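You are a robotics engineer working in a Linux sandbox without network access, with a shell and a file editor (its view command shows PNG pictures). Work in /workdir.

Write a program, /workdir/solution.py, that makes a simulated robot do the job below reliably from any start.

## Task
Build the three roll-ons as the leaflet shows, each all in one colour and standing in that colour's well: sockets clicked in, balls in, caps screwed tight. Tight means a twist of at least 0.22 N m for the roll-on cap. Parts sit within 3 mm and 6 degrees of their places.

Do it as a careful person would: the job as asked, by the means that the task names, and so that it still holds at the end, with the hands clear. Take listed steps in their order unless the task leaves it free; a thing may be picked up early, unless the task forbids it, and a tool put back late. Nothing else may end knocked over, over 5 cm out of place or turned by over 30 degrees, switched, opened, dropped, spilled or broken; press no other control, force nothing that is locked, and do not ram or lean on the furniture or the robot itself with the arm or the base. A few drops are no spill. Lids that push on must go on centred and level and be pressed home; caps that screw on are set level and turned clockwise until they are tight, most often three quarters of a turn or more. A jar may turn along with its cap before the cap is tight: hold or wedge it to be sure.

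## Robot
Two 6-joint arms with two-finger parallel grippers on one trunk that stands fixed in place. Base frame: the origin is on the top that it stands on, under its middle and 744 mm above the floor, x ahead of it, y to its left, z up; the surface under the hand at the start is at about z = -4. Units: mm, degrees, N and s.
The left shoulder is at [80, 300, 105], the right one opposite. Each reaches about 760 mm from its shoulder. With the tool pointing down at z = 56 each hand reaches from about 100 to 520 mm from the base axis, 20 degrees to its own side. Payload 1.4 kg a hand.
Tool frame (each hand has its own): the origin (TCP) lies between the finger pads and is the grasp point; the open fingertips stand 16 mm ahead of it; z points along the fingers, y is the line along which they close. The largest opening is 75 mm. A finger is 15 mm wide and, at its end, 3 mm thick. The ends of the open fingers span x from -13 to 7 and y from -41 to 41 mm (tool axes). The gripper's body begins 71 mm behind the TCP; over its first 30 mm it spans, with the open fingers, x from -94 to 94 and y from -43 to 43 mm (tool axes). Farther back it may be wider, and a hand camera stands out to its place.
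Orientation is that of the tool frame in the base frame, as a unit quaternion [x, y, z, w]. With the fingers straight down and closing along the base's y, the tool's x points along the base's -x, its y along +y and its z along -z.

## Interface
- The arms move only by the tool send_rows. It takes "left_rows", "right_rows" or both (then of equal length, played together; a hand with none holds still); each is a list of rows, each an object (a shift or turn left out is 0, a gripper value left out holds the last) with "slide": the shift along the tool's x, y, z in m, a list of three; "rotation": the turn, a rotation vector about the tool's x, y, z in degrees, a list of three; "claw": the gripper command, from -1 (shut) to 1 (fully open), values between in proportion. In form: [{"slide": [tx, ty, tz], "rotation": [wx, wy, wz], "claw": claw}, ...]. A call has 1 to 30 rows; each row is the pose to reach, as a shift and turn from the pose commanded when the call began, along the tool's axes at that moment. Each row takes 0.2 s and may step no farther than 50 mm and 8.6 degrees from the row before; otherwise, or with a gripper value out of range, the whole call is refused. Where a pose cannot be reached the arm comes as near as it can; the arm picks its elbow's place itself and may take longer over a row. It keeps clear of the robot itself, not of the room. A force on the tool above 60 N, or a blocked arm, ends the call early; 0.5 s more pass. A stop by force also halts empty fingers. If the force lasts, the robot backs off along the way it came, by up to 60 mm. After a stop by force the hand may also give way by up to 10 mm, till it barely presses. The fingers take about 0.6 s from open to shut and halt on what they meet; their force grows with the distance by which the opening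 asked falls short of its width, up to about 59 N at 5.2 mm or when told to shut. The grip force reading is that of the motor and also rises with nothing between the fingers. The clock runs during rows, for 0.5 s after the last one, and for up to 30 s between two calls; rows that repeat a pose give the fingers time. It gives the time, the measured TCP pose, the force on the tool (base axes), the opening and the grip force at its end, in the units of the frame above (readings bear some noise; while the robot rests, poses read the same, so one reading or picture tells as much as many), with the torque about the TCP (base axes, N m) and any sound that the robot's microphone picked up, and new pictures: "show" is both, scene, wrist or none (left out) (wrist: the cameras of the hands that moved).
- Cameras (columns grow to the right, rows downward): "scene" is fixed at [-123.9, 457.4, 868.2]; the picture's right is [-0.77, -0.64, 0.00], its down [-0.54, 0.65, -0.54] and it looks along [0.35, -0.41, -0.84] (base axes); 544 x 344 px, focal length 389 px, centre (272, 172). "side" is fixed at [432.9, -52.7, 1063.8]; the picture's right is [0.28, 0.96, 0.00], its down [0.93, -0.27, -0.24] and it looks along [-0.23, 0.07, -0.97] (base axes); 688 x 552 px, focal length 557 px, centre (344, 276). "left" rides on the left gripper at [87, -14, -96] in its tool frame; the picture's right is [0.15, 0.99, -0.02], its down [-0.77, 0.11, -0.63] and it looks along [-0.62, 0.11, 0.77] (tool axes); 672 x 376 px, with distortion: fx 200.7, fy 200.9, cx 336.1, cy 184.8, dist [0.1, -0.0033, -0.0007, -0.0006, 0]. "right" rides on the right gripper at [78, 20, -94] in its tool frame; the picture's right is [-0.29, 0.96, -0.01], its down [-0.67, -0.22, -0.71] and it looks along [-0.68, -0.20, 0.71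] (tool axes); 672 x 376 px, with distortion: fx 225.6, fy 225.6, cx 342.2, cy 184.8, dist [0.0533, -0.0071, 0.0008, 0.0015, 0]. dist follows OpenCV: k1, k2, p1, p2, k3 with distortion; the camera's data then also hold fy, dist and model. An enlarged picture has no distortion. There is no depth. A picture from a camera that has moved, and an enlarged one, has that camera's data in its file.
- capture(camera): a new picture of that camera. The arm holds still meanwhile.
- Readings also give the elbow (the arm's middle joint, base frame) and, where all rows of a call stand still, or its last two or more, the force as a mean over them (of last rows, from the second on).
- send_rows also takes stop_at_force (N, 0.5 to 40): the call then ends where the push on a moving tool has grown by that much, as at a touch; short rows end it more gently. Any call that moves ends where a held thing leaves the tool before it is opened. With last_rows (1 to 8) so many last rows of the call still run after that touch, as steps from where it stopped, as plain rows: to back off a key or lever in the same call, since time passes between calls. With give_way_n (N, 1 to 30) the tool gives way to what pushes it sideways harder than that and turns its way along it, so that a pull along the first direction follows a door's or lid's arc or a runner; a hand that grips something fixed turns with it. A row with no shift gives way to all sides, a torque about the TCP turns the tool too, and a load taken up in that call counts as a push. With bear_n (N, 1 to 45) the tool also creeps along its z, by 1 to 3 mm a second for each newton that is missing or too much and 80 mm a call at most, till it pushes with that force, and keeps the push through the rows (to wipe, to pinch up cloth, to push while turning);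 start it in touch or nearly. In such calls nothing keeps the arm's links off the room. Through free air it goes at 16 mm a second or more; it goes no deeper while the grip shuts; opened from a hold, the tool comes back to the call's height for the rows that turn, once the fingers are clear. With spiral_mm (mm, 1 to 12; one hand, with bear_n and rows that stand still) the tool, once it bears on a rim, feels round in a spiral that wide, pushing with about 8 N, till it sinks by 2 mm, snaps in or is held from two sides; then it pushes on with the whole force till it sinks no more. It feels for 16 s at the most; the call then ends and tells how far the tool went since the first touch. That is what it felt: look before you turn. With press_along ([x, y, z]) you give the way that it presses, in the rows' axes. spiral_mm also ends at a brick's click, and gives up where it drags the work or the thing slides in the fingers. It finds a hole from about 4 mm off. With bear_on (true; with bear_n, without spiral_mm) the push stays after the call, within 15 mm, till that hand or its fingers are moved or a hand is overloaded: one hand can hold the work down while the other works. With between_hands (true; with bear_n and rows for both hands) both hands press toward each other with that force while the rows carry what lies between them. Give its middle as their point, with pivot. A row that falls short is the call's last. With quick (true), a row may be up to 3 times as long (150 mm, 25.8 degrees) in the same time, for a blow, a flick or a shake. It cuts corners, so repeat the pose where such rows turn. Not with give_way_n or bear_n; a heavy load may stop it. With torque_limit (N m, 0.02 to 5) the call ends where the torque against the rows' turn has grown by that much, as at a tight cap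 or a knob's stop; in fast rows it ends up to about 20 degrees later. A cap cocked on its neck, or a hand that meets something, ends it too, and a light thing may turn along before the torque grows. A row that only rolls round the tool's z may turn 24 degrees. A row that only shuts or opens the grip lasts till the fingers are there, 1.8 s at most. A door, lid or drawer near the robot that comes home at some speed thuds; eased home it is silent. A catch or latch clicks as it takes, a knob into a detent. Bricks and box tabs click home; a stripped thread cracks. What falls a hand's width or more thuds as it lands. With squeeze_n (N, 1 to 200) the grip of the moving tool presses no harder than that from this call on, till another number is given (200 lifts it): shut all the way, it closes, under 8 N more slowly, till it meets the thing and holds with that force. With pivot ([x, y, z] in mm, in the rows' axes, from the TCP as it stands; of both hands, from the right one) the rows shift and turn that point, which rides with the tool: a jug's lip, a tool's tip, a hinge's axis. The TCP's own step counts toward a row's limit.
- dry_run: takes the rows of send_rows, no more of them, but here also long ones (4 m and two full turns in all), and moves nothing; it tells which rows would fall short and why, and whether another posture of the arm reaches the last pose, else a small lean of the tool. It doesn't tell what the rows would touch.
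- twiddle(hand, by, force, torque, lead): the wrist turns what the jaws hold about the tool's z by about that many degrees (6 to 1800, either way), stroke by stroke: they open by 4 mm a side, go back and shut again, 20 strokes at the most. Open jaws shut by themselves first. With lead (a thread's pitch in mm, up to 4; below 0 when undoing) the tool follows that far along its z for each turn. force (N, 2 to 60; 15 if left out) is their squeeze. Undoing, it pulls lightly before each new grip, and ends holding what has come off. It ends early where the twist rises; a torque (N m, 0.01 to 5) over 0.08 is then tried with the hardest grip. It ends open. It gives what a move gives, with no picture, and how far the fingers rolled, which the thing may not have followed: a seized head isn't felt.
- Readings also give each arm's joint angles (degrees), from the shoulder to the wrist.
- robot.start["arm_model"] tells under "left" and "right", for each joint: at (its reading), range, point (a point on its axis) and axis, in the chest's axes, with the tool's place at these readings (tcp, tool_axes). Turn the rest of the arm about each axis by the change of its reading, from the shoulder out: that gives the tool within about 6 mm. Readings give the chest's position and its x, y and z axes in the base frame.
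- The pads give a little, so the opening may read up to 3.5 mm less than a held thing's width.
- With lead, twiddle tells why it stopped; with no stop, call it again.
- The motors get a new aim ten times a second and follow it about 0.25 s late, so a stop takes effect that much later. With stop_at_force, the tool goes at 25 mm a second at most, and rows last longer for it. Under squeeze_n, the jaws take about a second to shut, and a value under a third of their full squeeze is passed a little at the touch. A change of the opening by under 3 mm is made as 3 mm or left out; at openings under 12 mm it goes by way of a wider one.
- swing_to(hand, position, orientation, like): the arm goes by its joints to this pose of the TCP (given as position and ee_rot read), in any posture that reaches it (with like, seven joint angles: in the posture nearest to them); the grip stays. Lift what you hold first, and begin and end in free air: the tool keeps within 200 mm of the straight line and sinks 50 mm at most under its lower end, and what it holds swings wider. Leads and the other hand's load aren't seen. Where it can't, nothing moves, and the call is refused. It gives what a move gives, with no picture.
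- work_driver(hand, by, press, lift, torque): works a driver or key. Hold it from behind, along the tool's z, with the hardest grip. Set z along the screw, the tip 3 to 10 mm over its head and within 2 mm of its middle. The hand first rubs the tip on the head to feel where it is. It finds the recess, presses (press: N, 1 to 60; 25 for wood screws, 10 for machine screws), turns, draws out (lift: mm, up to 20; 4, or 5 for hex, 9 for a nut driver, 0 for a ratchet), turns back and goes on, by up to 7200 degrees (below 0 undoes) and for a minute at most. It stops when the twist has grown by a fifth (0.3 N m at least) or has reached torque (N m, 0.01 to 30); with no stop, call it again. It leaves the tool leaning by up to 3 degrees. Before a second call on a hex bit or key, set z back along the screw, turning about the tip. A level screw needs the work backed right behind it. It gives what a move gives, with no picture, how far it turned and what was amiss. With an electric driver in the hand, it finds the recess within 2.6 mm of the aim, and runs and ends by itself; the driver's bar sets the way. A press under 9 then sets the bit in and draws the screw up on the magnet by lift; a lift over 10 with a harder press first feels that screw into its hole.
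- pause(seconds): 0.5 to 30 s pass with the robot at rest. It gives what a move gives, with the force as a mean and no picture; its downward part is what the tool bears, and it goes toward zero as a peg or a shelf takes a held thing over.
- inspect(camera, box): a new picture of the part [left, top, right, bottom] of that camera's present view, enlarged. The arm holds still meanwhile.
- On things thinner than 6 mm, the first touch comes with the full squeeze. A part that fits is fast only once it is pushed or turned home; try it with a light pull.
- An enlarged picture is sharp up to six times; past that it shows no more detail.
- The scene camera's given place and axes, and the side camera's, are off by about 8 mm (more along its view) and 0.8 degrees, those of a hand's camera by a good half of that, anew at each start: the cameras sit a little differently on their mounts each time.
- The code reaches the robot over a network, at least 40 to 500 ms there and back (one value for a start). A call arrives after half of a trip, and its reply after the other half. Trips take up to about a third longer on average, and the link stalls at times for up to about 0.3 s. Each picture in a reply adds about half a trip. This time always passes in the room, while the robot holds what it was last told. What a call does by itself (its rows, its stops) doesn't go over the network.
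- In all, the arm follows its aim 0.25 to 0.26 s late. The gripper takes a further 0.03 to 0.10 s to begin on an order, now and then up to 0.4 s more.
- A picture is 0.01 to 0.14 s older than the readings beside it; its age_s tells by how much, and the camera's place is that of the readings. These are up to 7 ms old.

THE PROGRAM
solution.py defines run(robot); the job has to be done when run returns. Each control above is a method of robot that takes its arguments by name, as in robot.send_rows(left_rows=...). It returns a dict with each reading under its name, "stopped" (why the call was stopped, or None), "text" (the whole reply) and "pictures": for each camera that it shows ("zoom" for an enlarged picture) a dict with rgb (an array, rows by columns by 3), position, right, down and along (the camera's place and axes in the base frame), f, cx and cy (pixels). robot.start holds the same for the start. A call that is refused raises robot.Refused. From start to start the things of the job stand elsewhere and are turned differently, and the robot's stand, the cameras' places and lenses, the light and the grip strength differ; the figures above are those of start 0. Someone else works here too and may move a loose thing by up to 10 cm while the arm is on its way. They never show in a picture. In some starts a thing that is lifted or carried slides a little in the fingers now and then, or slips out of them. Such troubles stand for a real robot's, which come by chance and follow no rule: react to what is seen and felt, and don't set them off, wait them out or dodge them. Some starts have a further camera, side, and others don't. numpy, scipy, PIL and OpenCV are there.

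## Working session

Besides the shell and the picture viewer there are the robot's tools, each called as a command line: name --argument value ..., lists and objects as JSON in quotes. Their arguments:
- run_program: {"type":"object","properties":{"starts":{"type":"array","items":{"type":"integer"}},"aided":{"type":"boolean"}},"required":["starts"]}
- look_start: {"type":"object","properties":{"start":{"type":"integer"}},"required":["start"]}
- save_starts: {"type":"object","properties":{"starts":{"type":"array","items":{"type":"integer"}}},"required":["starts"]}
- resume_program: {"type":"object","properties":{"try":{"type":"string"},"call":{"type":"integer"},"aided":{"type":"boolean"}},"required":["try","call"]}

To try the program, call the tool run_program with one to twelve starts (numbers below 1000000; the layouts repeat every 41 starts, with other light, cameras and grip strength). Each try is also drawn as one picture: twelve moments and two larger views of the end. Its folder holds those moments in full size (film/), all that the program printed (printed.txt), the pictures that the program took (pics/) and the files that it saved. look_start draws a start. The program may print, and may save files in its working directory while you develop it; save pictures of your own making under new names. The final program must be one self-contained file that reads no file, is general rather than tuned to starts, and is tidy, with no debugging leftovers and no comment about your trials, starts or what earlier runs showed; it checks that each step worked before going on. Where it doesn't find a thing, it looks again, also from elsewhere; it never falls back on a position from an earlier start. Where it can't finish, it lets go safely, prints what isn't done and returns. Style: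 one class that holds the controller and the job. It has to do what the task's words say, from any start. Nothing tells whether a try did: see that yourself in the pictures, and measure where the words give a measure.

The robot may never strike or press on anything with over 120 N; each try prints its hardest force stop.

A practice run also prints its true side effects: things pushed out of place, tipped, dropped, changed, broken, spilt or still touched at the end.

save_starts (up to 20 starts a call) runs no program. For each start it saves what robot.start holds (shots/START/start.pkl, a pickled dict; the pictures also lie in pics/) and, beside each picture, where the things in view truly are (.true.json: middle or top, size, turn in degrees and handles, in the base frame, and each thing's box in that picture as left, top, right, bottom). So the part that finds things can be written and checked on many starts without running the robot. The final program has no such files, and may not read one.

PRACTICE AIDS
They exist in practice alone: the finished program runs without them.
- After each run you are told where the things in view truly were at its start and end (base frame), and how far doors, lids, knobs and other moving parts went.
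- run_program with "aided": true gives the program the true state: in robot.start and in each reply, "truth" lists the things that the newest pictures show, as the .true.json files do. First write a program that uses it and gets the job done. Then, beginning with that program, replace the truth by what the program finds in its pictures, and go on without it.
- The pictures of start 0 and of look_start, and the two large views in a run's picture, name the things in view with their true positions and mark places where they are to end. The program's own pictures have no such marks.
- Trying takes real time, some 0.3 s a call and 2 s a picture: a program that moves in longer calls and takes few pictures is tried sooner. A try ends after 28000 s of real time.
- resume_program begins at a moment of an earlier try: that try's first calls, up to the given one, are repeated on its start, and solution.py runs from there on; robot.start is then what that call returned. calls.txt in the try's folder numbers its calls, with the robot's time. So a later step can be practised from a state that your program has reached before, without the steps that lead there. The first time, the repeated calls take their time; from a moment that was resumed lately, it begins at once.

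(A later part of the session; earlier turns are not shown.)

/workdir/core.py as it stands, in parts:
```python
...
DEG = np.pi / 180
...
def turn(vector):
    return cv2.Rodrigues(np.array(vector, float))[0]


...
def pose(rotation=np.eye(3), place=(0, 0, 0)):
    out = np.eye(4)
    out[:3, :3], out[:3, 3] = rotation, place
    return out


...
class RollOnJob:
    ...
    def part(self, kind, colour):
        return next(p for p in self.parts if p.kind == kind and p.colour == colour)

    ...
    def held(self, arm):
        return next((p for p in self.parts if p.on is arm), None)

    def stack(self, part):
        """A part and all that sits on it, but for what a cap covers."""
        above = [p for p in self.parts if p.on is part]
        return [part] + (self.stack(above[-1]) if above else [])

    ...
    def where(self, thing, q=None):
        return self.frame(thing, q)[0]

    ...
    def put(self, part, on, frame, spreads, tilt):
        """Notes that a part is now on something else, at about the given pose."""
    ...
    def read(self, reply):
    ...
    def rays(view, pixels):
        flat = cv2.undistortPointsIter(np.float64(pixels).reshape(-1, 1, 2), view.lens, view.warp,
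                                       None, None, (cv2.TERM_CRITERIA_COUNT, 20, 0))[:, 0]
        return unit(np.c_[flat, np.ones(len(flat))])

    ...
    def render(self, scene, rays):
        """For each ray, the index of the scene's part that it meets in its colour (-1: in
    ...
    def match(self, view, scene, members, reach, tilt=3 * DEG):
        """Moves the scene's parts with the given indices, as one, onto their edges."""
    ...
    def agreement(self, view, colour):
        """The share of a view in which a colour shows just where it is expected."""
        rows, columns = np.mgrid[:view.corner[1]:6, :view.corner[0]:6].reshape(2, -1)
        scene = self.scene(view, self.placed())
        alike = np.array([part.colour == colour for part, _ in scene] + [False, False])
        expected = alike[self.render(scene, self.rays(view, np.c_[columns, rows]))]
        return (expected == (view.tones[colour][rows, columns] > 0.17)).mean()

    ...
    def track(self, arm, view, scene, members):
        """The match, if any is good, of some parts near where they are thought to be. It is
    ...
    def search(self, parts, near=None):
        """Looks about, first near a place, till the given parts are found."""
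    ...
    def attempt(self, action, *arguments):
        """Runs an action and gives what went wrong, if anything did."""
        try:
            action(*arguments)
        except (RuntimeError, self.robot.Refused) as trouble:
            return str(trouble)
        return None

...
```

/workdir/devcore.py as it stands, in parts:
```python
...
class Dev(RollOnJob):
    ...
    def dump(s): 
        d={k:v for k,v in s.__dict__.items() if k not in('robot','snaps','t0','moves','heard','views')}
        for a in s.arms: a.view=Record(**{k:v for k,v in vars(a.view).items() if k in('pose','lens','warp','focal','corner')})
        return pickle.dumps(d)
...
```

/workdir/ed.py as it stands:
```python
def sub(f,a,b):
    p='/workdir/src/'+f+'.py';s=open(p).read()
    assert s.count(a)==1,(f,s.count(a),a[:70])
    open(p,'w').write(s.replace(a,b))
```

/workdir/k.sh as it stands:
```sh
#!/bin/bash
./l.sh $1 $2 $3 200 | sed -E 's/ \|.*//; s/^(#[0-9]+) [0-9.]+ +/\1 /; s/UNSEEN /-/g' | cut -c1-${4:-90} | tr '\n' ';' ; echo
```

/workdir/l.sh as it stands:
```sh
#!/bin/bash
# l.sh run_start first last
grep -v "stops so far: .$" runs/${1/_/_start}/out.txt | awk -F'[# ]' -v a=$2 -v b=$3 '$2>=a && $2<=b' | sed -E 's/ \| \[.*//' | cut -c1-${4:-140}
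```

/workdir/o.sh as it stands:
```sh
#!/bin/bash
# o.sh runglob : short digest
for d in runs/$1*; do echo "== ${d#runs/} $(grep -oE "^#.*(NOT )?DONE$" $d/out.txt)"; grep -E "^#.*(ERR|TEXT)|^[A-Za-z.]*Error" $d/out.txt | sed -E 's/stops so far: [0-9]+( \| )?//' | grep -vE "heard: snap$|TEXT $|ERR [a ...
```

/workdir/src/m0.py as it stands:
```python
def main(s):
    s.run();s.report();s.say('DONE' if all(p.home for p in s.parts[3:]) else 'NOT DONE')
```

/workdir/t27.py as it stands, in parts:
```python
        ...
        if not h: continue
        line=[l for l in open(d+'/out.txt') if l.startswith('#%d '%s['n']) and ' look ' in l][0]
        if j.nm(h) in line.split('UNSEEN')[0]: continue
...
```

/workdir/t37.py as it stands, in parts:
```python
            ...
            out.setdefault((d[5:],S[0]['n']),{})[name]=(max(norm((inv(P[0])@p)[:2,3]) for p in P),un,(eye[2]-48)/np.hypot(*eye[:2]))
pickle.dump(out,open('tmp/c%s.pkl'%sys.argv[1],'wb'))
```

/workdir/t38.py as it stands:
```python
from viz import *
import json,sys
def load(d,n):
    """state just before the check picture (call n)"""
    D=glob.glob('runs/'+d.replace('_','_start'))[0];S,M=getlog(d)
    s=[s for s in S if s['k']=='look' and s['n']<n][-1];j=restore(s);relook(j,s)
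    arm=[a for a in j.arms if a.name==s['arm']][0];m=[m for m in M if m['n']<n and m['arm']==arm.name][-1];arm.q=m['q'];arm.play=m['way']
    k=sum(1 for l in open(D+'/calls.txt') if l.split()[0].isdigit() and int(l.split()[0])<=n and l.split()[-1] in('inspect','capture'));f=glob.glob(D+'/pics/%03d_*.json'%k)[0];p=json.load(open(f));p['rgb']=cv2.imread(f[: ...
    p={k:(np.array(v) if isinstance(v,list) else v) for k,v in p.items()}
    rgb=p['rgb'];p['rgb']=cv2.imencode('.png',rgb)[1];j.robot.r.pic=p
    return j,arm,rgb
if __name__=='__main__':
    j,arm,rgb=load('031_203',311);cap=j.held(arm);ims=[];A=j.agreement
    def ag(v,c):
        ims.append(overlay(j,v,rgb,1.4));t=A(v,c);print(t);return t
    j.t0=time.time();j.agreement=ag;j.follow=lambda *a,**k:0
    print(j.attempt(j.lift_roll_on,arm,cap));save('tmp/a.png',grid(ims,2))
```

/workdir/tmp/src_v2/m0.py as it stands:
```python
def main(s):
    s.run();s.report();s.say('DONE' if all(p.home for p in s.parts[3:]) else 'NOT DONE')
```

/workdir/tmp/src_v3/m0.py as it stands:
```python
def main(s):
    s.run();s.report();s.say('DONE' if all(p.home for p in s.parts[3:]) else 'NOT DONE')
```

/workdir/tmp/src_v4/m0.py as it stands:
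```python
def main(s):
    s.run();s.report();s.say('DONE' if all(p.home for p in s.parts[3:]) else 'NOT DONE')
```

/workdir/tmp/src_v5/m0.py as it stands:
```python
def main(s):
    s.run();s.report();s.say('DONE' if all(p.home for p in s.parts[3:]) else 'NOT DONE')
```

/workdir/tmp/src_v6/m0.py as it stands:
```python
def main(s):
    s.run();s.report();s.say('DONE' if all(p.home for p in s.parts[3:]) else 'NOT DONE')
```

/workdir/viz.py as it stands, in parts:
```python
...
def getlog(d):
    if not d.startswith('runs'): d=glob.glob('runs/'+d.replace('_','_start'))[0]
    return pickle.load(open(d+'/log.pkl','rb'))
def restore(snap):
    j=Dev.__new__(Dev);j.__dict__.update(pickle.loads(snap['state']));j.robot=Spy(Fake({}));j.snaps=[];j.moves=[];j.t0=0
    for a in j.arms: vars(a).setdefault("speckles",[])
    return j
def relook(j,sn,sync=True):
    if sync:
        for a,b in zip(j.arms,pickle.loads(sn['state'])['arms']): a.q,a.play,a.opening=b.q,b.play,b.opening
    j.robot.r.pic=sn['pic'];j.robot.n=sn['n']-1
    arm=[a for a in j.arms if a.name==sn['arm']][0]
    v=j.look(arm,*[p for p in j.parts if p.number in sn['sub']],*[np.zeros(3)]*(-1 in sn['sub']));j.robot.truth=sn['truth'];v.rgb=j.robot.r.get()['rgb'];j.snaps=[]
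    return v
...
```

View /workdir/tmp/a.png

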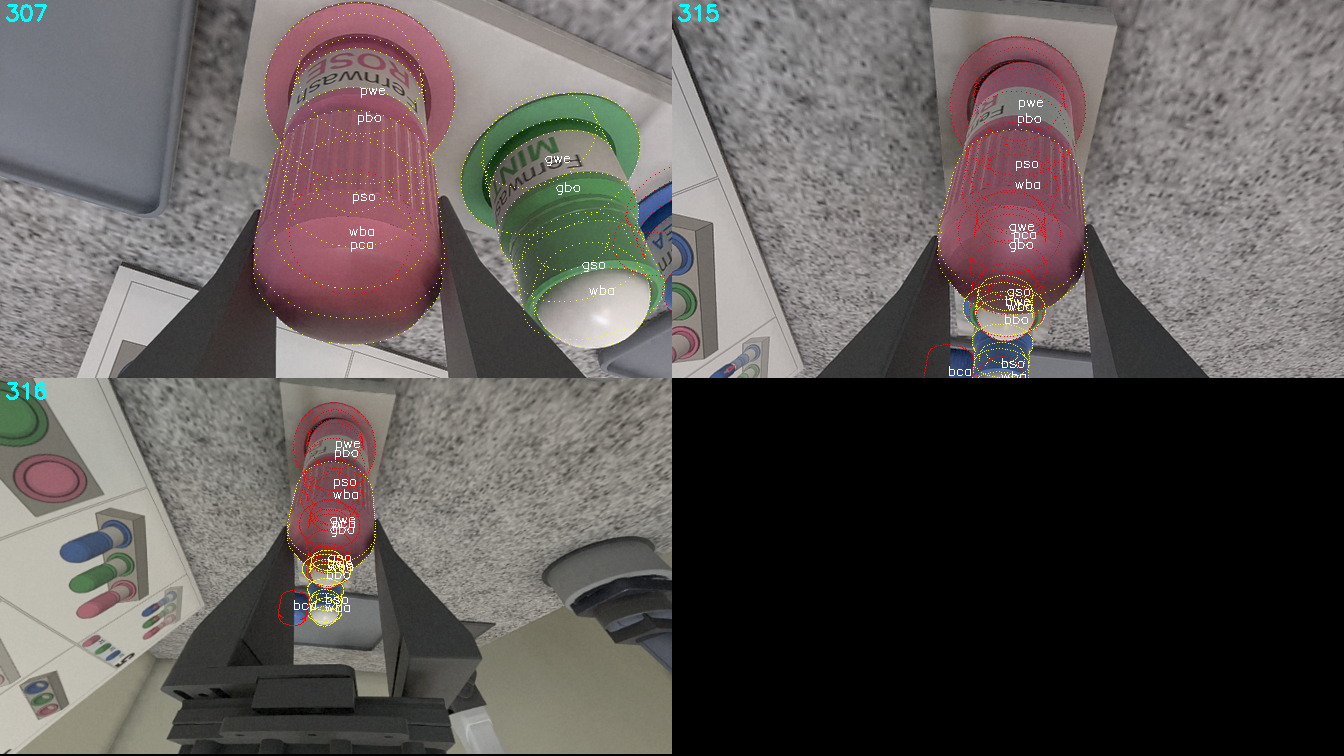

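```bash
cd /workdir && export OMP_NUM_THREADS=1 && python3 - <<'P'
s=open('t38.py').read()
s=s.replace("f=glob.glob(D+'/pics/%03d_*.json'%k)[0]","f=sorted((f for f in glob.glob(D+'/pics/*.json') if '/000_' not in f and 'true' not in f),key=lambda f:int(os.path.basename(f).split('_')[0]))[k-1]")
open('t38.py','w').write(s)
P
python3 t38.py && echo OK
```

```text
0.9367913832199547
0.9342403628117913
the thread has not caught
OK
```

View /workdir/tmp/a.png

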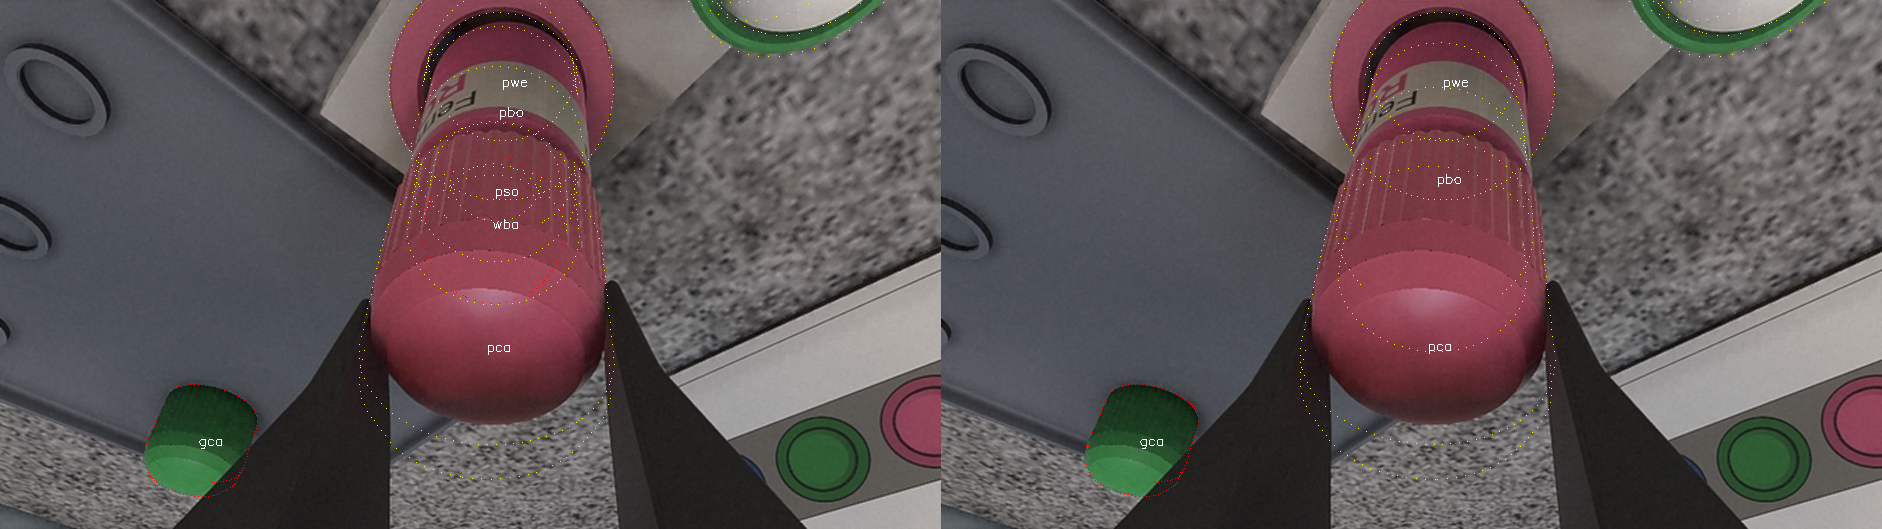

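```bash
cd /workdir && export OMP_NUM_THREADS=1 && python3 - <<'P'
from ed import sub
sub('c_see','''    def agreement(self, view, colour):
        """The share of a view in which a colour shows just where it is expected."""
        rows, columns = np.mgrid[:view.corner[1]:6, :view.corner[0]:6].reshape(2, -1)
        scene = self.scene(view, self.placed())
        alike = np.array([part.colour == colour for part, _ in scene] + [False, False])
        expected = alike[self.render(scene, self.rays(view, np.c_[columns, rows]))]
        return (expected == (view.tones[colour][rows, columns] > 0.17)).mean()
''','''    def agreement(self, arm, view):
        """The share of a view in which the colour of what an arm holds shows just where it is
        expected, allowing for a slide in the fingers."""
        placed, load = self.placed(), self.held(arm)
        scene = self.scene(view, placed)
        fit = self.track(arm, view, scene, [placed.index(part) for part in self.stack(load)])
        rows, columns = np.mgrid[:view.corner[1]:6, :view.corner[0]:6].reshape(2, -1)
        met = self.render(fit.scene if fit else scene, self.rays(view, np.c_[columns, rows]))
        alike = np.array([part.colour == load.colour for part in placed] + [False, False])
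        return (alike[met] == (view.tones[load.colour][rows, columns] > 0.17)).mean()
''')
sub('d_job','if_left = self.agreement(view, cap.colour)','if_left = self.agreement(arm, view)')
sub('d_job','if self.agreement(view, cap.colour) < if_left:','if self.agreement(arm, view) < if_left:')
P
./mk.sh m0.py; awk 'length>100' core.py
cat > t39.py <<'P'
from t38 import *
rng=np.random.default_rng(int(sys.argv[1]));R=[]
def test(j,arm,slide):
    cap=j.held(arm);j.t0=time.time();j.follow=lambda *a,**k:0;j.look=lambda *a:0;A=j.agreement;v=[]
    if slide:
        a=rng.uniform(0,2*np.pi);T=j.where(arm);m=pose(turn((0,rng.uniform(-8,8)*DEG,0)),np.array([np.cos(a),0,np.sin(a)])*rng.uniform(5,13))
        j.put(cap,arm,T@m@inv(T)@j.where(cap),(.3,.3,.3),.5)
    j.agreement=lambda *a:(v.append(A(*a)),v[-1])[1]
    j.attempt(j.lift_roll_on,arm,cap);return v[1]-v[0]
for D in sorted(glob.glob('runs/026*')+glob.glob('runs/031*'))[int(sys.argv[1])::2]:
    d=D[5:].replace('start','');L=open(D+'/out.txt').read().split('\n')
    for n in sorted({int(l.split()[0][1:]) for l in L if ' agree ' in l}):
        R.append((d,n,1,[test(*load(d,n)[:2],s) for s in (0,1,1)]))
    S={s['n']:s for s in getlog(d)[0] if s['k']=='look'};last=0
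    for l in L:
        m=re.search(r'^#(\d+) .* off .ca \[ ?\S+ +\S+ +(\S+?) ?\].* F',l)
        if m and float(m[2])>38 and int(m[1]) in S:
            s=S[int(m[1])];r=[]
            for sl in (0,1,1):
                j=restore(s);relook(j,s);r.append(test(j,[a for a in j.arms if a.name==s['arm']][0],sl))
            R.append((d,s['n'],0,r))
pickle.dump(R,open('tmp/c%s.pkl'%sys.argv[1],'wb'))
P
sed -i 's/S,M=getlog(d)/S,M=GL(d)/; s/^import json,sys/import json,sys,functools\nGL=functools.lru_cache(1)(getlog)/' t38.py
cat > t39s.py <<'P'
import pickle,numpy as np
np.set_printoptions(precision=3,suppress=True)
R=pickle.load(open('tmp/c0.pkl','rb'))+pickle.load(open('tmp/c1.pkl','rb'))
for k in (1,0):
    a=np.array([r[3] for r in R if r[2]==k])*(2*k-1)
    print('caught' if k else 'stayed',len(a),np.sort(a[:,0])[:6],np.median(a[:,0]).round(3),'slid',np.sort(a[:,1:].ravel())[:12])
print([(r[0],r[1],r[2],np.round(r[3],3).tolist()) for r in R if r[0]=='031_203'])
P
python3 t39.py 0 & python3 t39.py 1; wait; python3 t39s.py
```

```text
Traceback (most recent call last):
  File "/workdir/t39.py", line 13, in <module>
    R.append((d,n,1,[test(*load(d,n)[:2],s) for s in (0,1,1)]))
                     ~~~~^^^^^^^^^^^^^^^^^^
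  File "/workdir/t39.py", line 9, in test
    j.attempt(j.lift_roll_on,arm,cap);return v[1]-v[0]
    ~~~~~~~~~^^^^^^^^^^^^^^^^^^^^^^^^
  File "/workdir/devcore.py", line 1837, in attempt
    t=super().attempt(action,*a)
  File "/workdir/devcore.py", line 1761, in attempt
    action(*arguments)
    ~~~~~~^^^^^^^^^^^^
  File "/workdir/devcore.py", line 1583, in lift_roll_on
    bottle = self.part("bottle", cap.colour)
                                 ^^^^^^^^^^
AttributeError: 'NoneType' object has no attribute 'colour'
Traceback (most recent call last):
  File "/workdir/t39s.py", line 3, in <module>
    R=pickle.load(open('tmp/c0.pkl','rb'))+pickle.load(open('tmp/c1.pkl','rb'))
      ~~~~~~~~~~~~~~~~~~~~~~~~~~~~~~~~~~~~^~~~~~~~~~~~~~~~~~~~~~~~~~~~~~~~~~~~~
TypeError: can only concatenate list (not "dict") to list
```

```bash
cd /workdir && export OMP_NUM_THREADS=1 && sed -i 's/^        R.append((d,n,1,/        j,arm,_=load(d,n)\n        if not j.held(arm): print("skip",d,n);continue\n        R.append((d,n,1,/' t39.py && python3 t39.py 1; python3 t39s.py
```

```text
skip 026_87 571
caught 70 [0.012 0.012 0.015 0.017 0.017 0.018] 0.024 slid [-0.031 -0.02  -0.018 -0.005  0.005  0.012  0.012  0.012  0.012  0.015
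  0.015  0.017]
stayed 73 [0.012 0.012 0.013 0.013 0.014 0.014] 0.023 slid [0.012 0.012 0.013 0.013 0.013 0.013 0.013 0.013 0.013 0.014 0.014 0.016]
[('031_203', 311, 1, [0.018, 0.018, 0.018]), ('031_203', 283, 0, [-0.037, -0.046, -0.045])]
```

```bash
cd /workdir && export OMP_NUM_THREADS=1 && python3 - <<'P'
from ed import sub
sub('c_see','''        scene = self.scene(view, placed)
        fit = self.track(arm, view, scene, [placed.index(part) for part in self.stack(load)])
        rows, columns = np.mgrid[:view.corner[1]:6, :view.corner[0]:6].reshape(2, -1)
        met = self.render(fit.scene if fit else scene, self.rays(view, np.c_[columns, rows]))
        alike = np.array([part.colour == load.colour for part in placed] + [False, False])
        return (alike[met] == (view.tones[load.colour][rows, columns] > 0.17)).mean()
''','''        scene, members = self.scene(view, placed), [placed.index(p) for p in self.stack(load)]
        fits = [self.match(view, scene, members, reach, 10 * DEG) for reach in (6, 14, 24)]
        rows, columns = np.mgrid[:view.corner[1]:6, :view.corner[0]:6].reshape(2, -1)
        rays, shown = self.rays(view, np.c_[columns, rows]), view.tones[load.colour] > 0.17
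        alike = np.array([part.colour == load.colour for part in placed] + [False, False])
        return max((alike[self.render(guess, rays)] == shown[rows, columns]).mean()
                   for guess in [scene] + [fit.scene for fit in fits if fit.quality])
''')
P
./mk.sh m0.py; awk 'length>100' core.py; python3 t39.py 0 & python3 t39.py 1; wait; python3 t39s.py
```

```text
skip 026_87 571
caught 70 [0.012 0.012 0.015 0.017 0.017 0.017] 0.023 slid [-0.022 -0.018  0.011  0.012  0.012  0.012  0.015  0.015  0.016  0.017
  0.017  0.017]
stayed 73 [0.012 0.012 0.013 0.013 0.013 0.014] 0.019 slid [0.008 0.012 0.013 0.013 0.013 0.013 0.013 0.013 0.013 0.014 0.014 0.014]
[('031_203', 311, 1, [0.018, 0.018, 0.019]), ('031_203', 283, 0, [-0.034, -0.041, -0.034])]
```

```bash
cd /workdir && ./mk.sh m0.py 031_203 299
```

```text
resume at call 299
```

resume_program --try "031_start203" --call 299

```text
start 203: the program ran to its end; ended at 1024 s after 341 calls; force stops 0; side effects: none; picture: runs/032_start203/film.png
truly, at the start (base frame, mm): marble holder middle [370.0, -64.0, 12.0], turned 90.0 degrees; roll-on bottle middle [373.0, -320.0, 36.0], turned -178.0 degrees; roller ball middle [261.0, -249.0, 18.0], turned 95.0 degrees; roll-on bottle middle [428.0, 312.0, 36.0], turned -106.0 degrees; roller ball middle [236.0, -344.0, 18.0], turned -142.0 degrees; roll-on bottle middle [404.0, -256.0, 36.0], turned 174.0 degrees; roller ball middle [252.0, -402.0, 18.0], turned 59.0 degrees; ball socket middle [299.0, 229.0, 14.0], turned 144.0 degrees; roll-on cap middle [423.0, 237.0, 25.0], turned 39.0 degrees; ball socket middle [293.0, 175.0, 14.0], turned -3.0 degrees; roll-on cap middle [367.0, -397.0, 25.0], turned -88.0 degrees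; ball socket middle [345.0, 307.0, 14.0], turned 17.0 degrees; roll-on cap middle [423.0, 134.0, 25.0], turned -101.0 degrees; parts tray middle [373.0, 230.0, 4.0], turned -96.0 degrees; parts tray middle [317.0, -329.0, 4.0], turned -93.0 degrees; roll-on set leaflet middle [657.0, -45.0, 130.0], turned -99.0 degrees
truly, at the end (base frame, mm): marble holder middle [370.0, -64.0, 12.0], turned 90.0 degrees; roll-on bottle middle [370.0, -143.0, 40.0], turned -21.0 degrees; roller ball middle [370.0, 16.0, 88.0], turned 167.0 degrees; roll-on bottle middle [370.0, -64.0, 40.0], turned -166.0 degrees; roller ball middle [370.0, -143.0, 88.0], turned -2.0 degrees; roll-on bottle middle [370.0, 16.0, 40.0], turned -107.0 degrees; roller ball middle [370.0, -64.0, 88.0], turned 152.0 degrees; ball socket middle [370.0, -143.0, 80.0], turned -158.0 degrees; roll-on cap middle [370.0, -143.0, 86.0], turned -115.0 degrees; ball socket middle [370.0, -64.0, 80.0], turned 4.0 degrees; roll-on cap middle [370.0, -64.0, 86.0], turned -105.0 degrees; ball socket middle [370.0, 16.0, 80.0], turned 14.0 degrees; roll-on cap middle [370.0, 16.0, 86.0], turned 117.0 degrees; parts tray middle [317.0, -330.0, 4.0], turned -93.0 degrees; parts tray middle [373.0, 230.0, 4.0], turned -96.0 degrees
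```

```bash
cd /workdir && ./k.sh 032_203 305 335 70; ./o.sh 032; echo; ./k.sh 031_103 168 180 90; ./k.sh 031_233 150 162 90;  grep -h "loosen .* held" runs/02[456]*/out.txt runs/031*/out.txt | awk '$6>7{print $4,$6}' | tr '\n' ';'
```

```text
#308 look l f232 bwe bbo bso bca;#310 look l f232 bca;#312 look l f232 gwe bwe gbo bbo gso bso wba wba bca;#314 look l f232 gwe bwe gbo bbo gso bso wba bca;#316 look l f232 bwe bbo bso wba bca;#318 look l f232 bwe bbo bso bca;#320 look l f232 bwe bbo bso wba bca;#323 look r f230 pwe gwe pbo gbo gso wba pca gca;#325 look r f230 pwe gwe pbo gbo gso pca gca;#327 look r f230 pwe gwe bwe pbo gbo bbo gso bso wba wba pca;#329 look r f230 pwe gwe bwe pbo gbo bbo gso bso wba wba pca bca;#331 look r f230 pwe gwe bwe pbo gbo bbo gso bso wba pca;#333 look r f230 pwe gwe pbo gbo gso wba pca gca;#335 look r f230 pwe gwe bwe pbo gbo bbo gso bso wba wba pca;
== 032_start203 #640 1024.0 DONE

#173 TEXT heard: snap;#174 ERR command stopped in row 3 (left hand): the arm was blocked; the commanded pose is ;#174 bear l [-1.2 2.4 -0.4] moved [ 3.7 -2.5 -5.6] w 35.3;#178 loosen gwe 6.3;#178 look l f625 pwe(6) gwe(7) pbo(6) gbo(7) pso(6) gso(7) gca bca;#178 off gso [-0.5 -0.1 0.4] tilt 0.9;#178 off gso [-0.4 -0.3 0.3] tilt 0.4;#178 MARK bso real 302 cpu 25;#178 plan bso left 48.3 [16. 0.] lean 16 ;#180 look l f207 bso;
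#150 off gso [-0.3 0.3 6.5] tilt 0.1 F [ 3.6 -1.5 1.9] w 38.1;#157 TEXT heard: snap;#158 ERR command stopped in row 3 (left hand): the force on the tool passed its limit at 6;#158 bear l [ 1.8 -1.3 2.4] moved [ 1.2 -1. -9.2] w 38.1;#162 look l f627 pwe gwe bwe pbo gbo bbo pso gso;#162 off gso [-0.4 0.3 -0. ] tilt 0.6;#162 off gso [-0.3 0.2 -0.2] tilt 0.2;#162 MARK bso real 252 cpu 21;#162 plan bso left 40.8 [ 24. -60.] lean 24 ;
pbo 9.0;pbo 9.2;pbo 9.7;pbo 9.0;bbo 9.8;pca 13.5;
```

```bash
cd /workdir && export OMP_NUM_THREADS=1 && ./mk.sh m0.py && python3 - <<'P'
from t38 import *
j,arm,rgb=load('031_203',311);cap=j.held(arm);j.t0=time.time();j.follow=lambda *a,**k:0
print(j.attempt(j.lift_roll_on,arm,cap));print('\n'.join(l[:110] for l in j.robot.out[-4:]))
P
cp -r src tmp/src_v7
```

```text
Traceback (most recent call last):
  File "<stdin>", line 3, in <module>
  File "/workdir/devcore.py", line 1838, in attempt
    t=super().attempt(action,*a)
  File "/workdir/devcore.py", line 1762, in attempt
    action(*arguments)
    ~~~~~~^^^^^^^^^^^^
  File "/workdir/devcore.py", line 1601, in lift_roll_on
    self.look(arm, bottle, cap)
    ~~~~~~~~~^^^^^^^^^^^^^^^^^^
  File "/workdir/devcore.py", line 1817, in look
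    st=s.dump();t=time.process_time();was={p.number:(p.on,s.middle(p) if p in s.placed() else None) for p in s.parts}
  File "/workdir/devcore.py", line 1813, in dump
    return pickle.dumps(d)
           ~~~~~~~~~~~~^^^
_pickle.PicklingError: Can't pickle <function <lambda> at 0x7f6c41fcaa20>: attribute lookup <lambda> on __main__ failed
```

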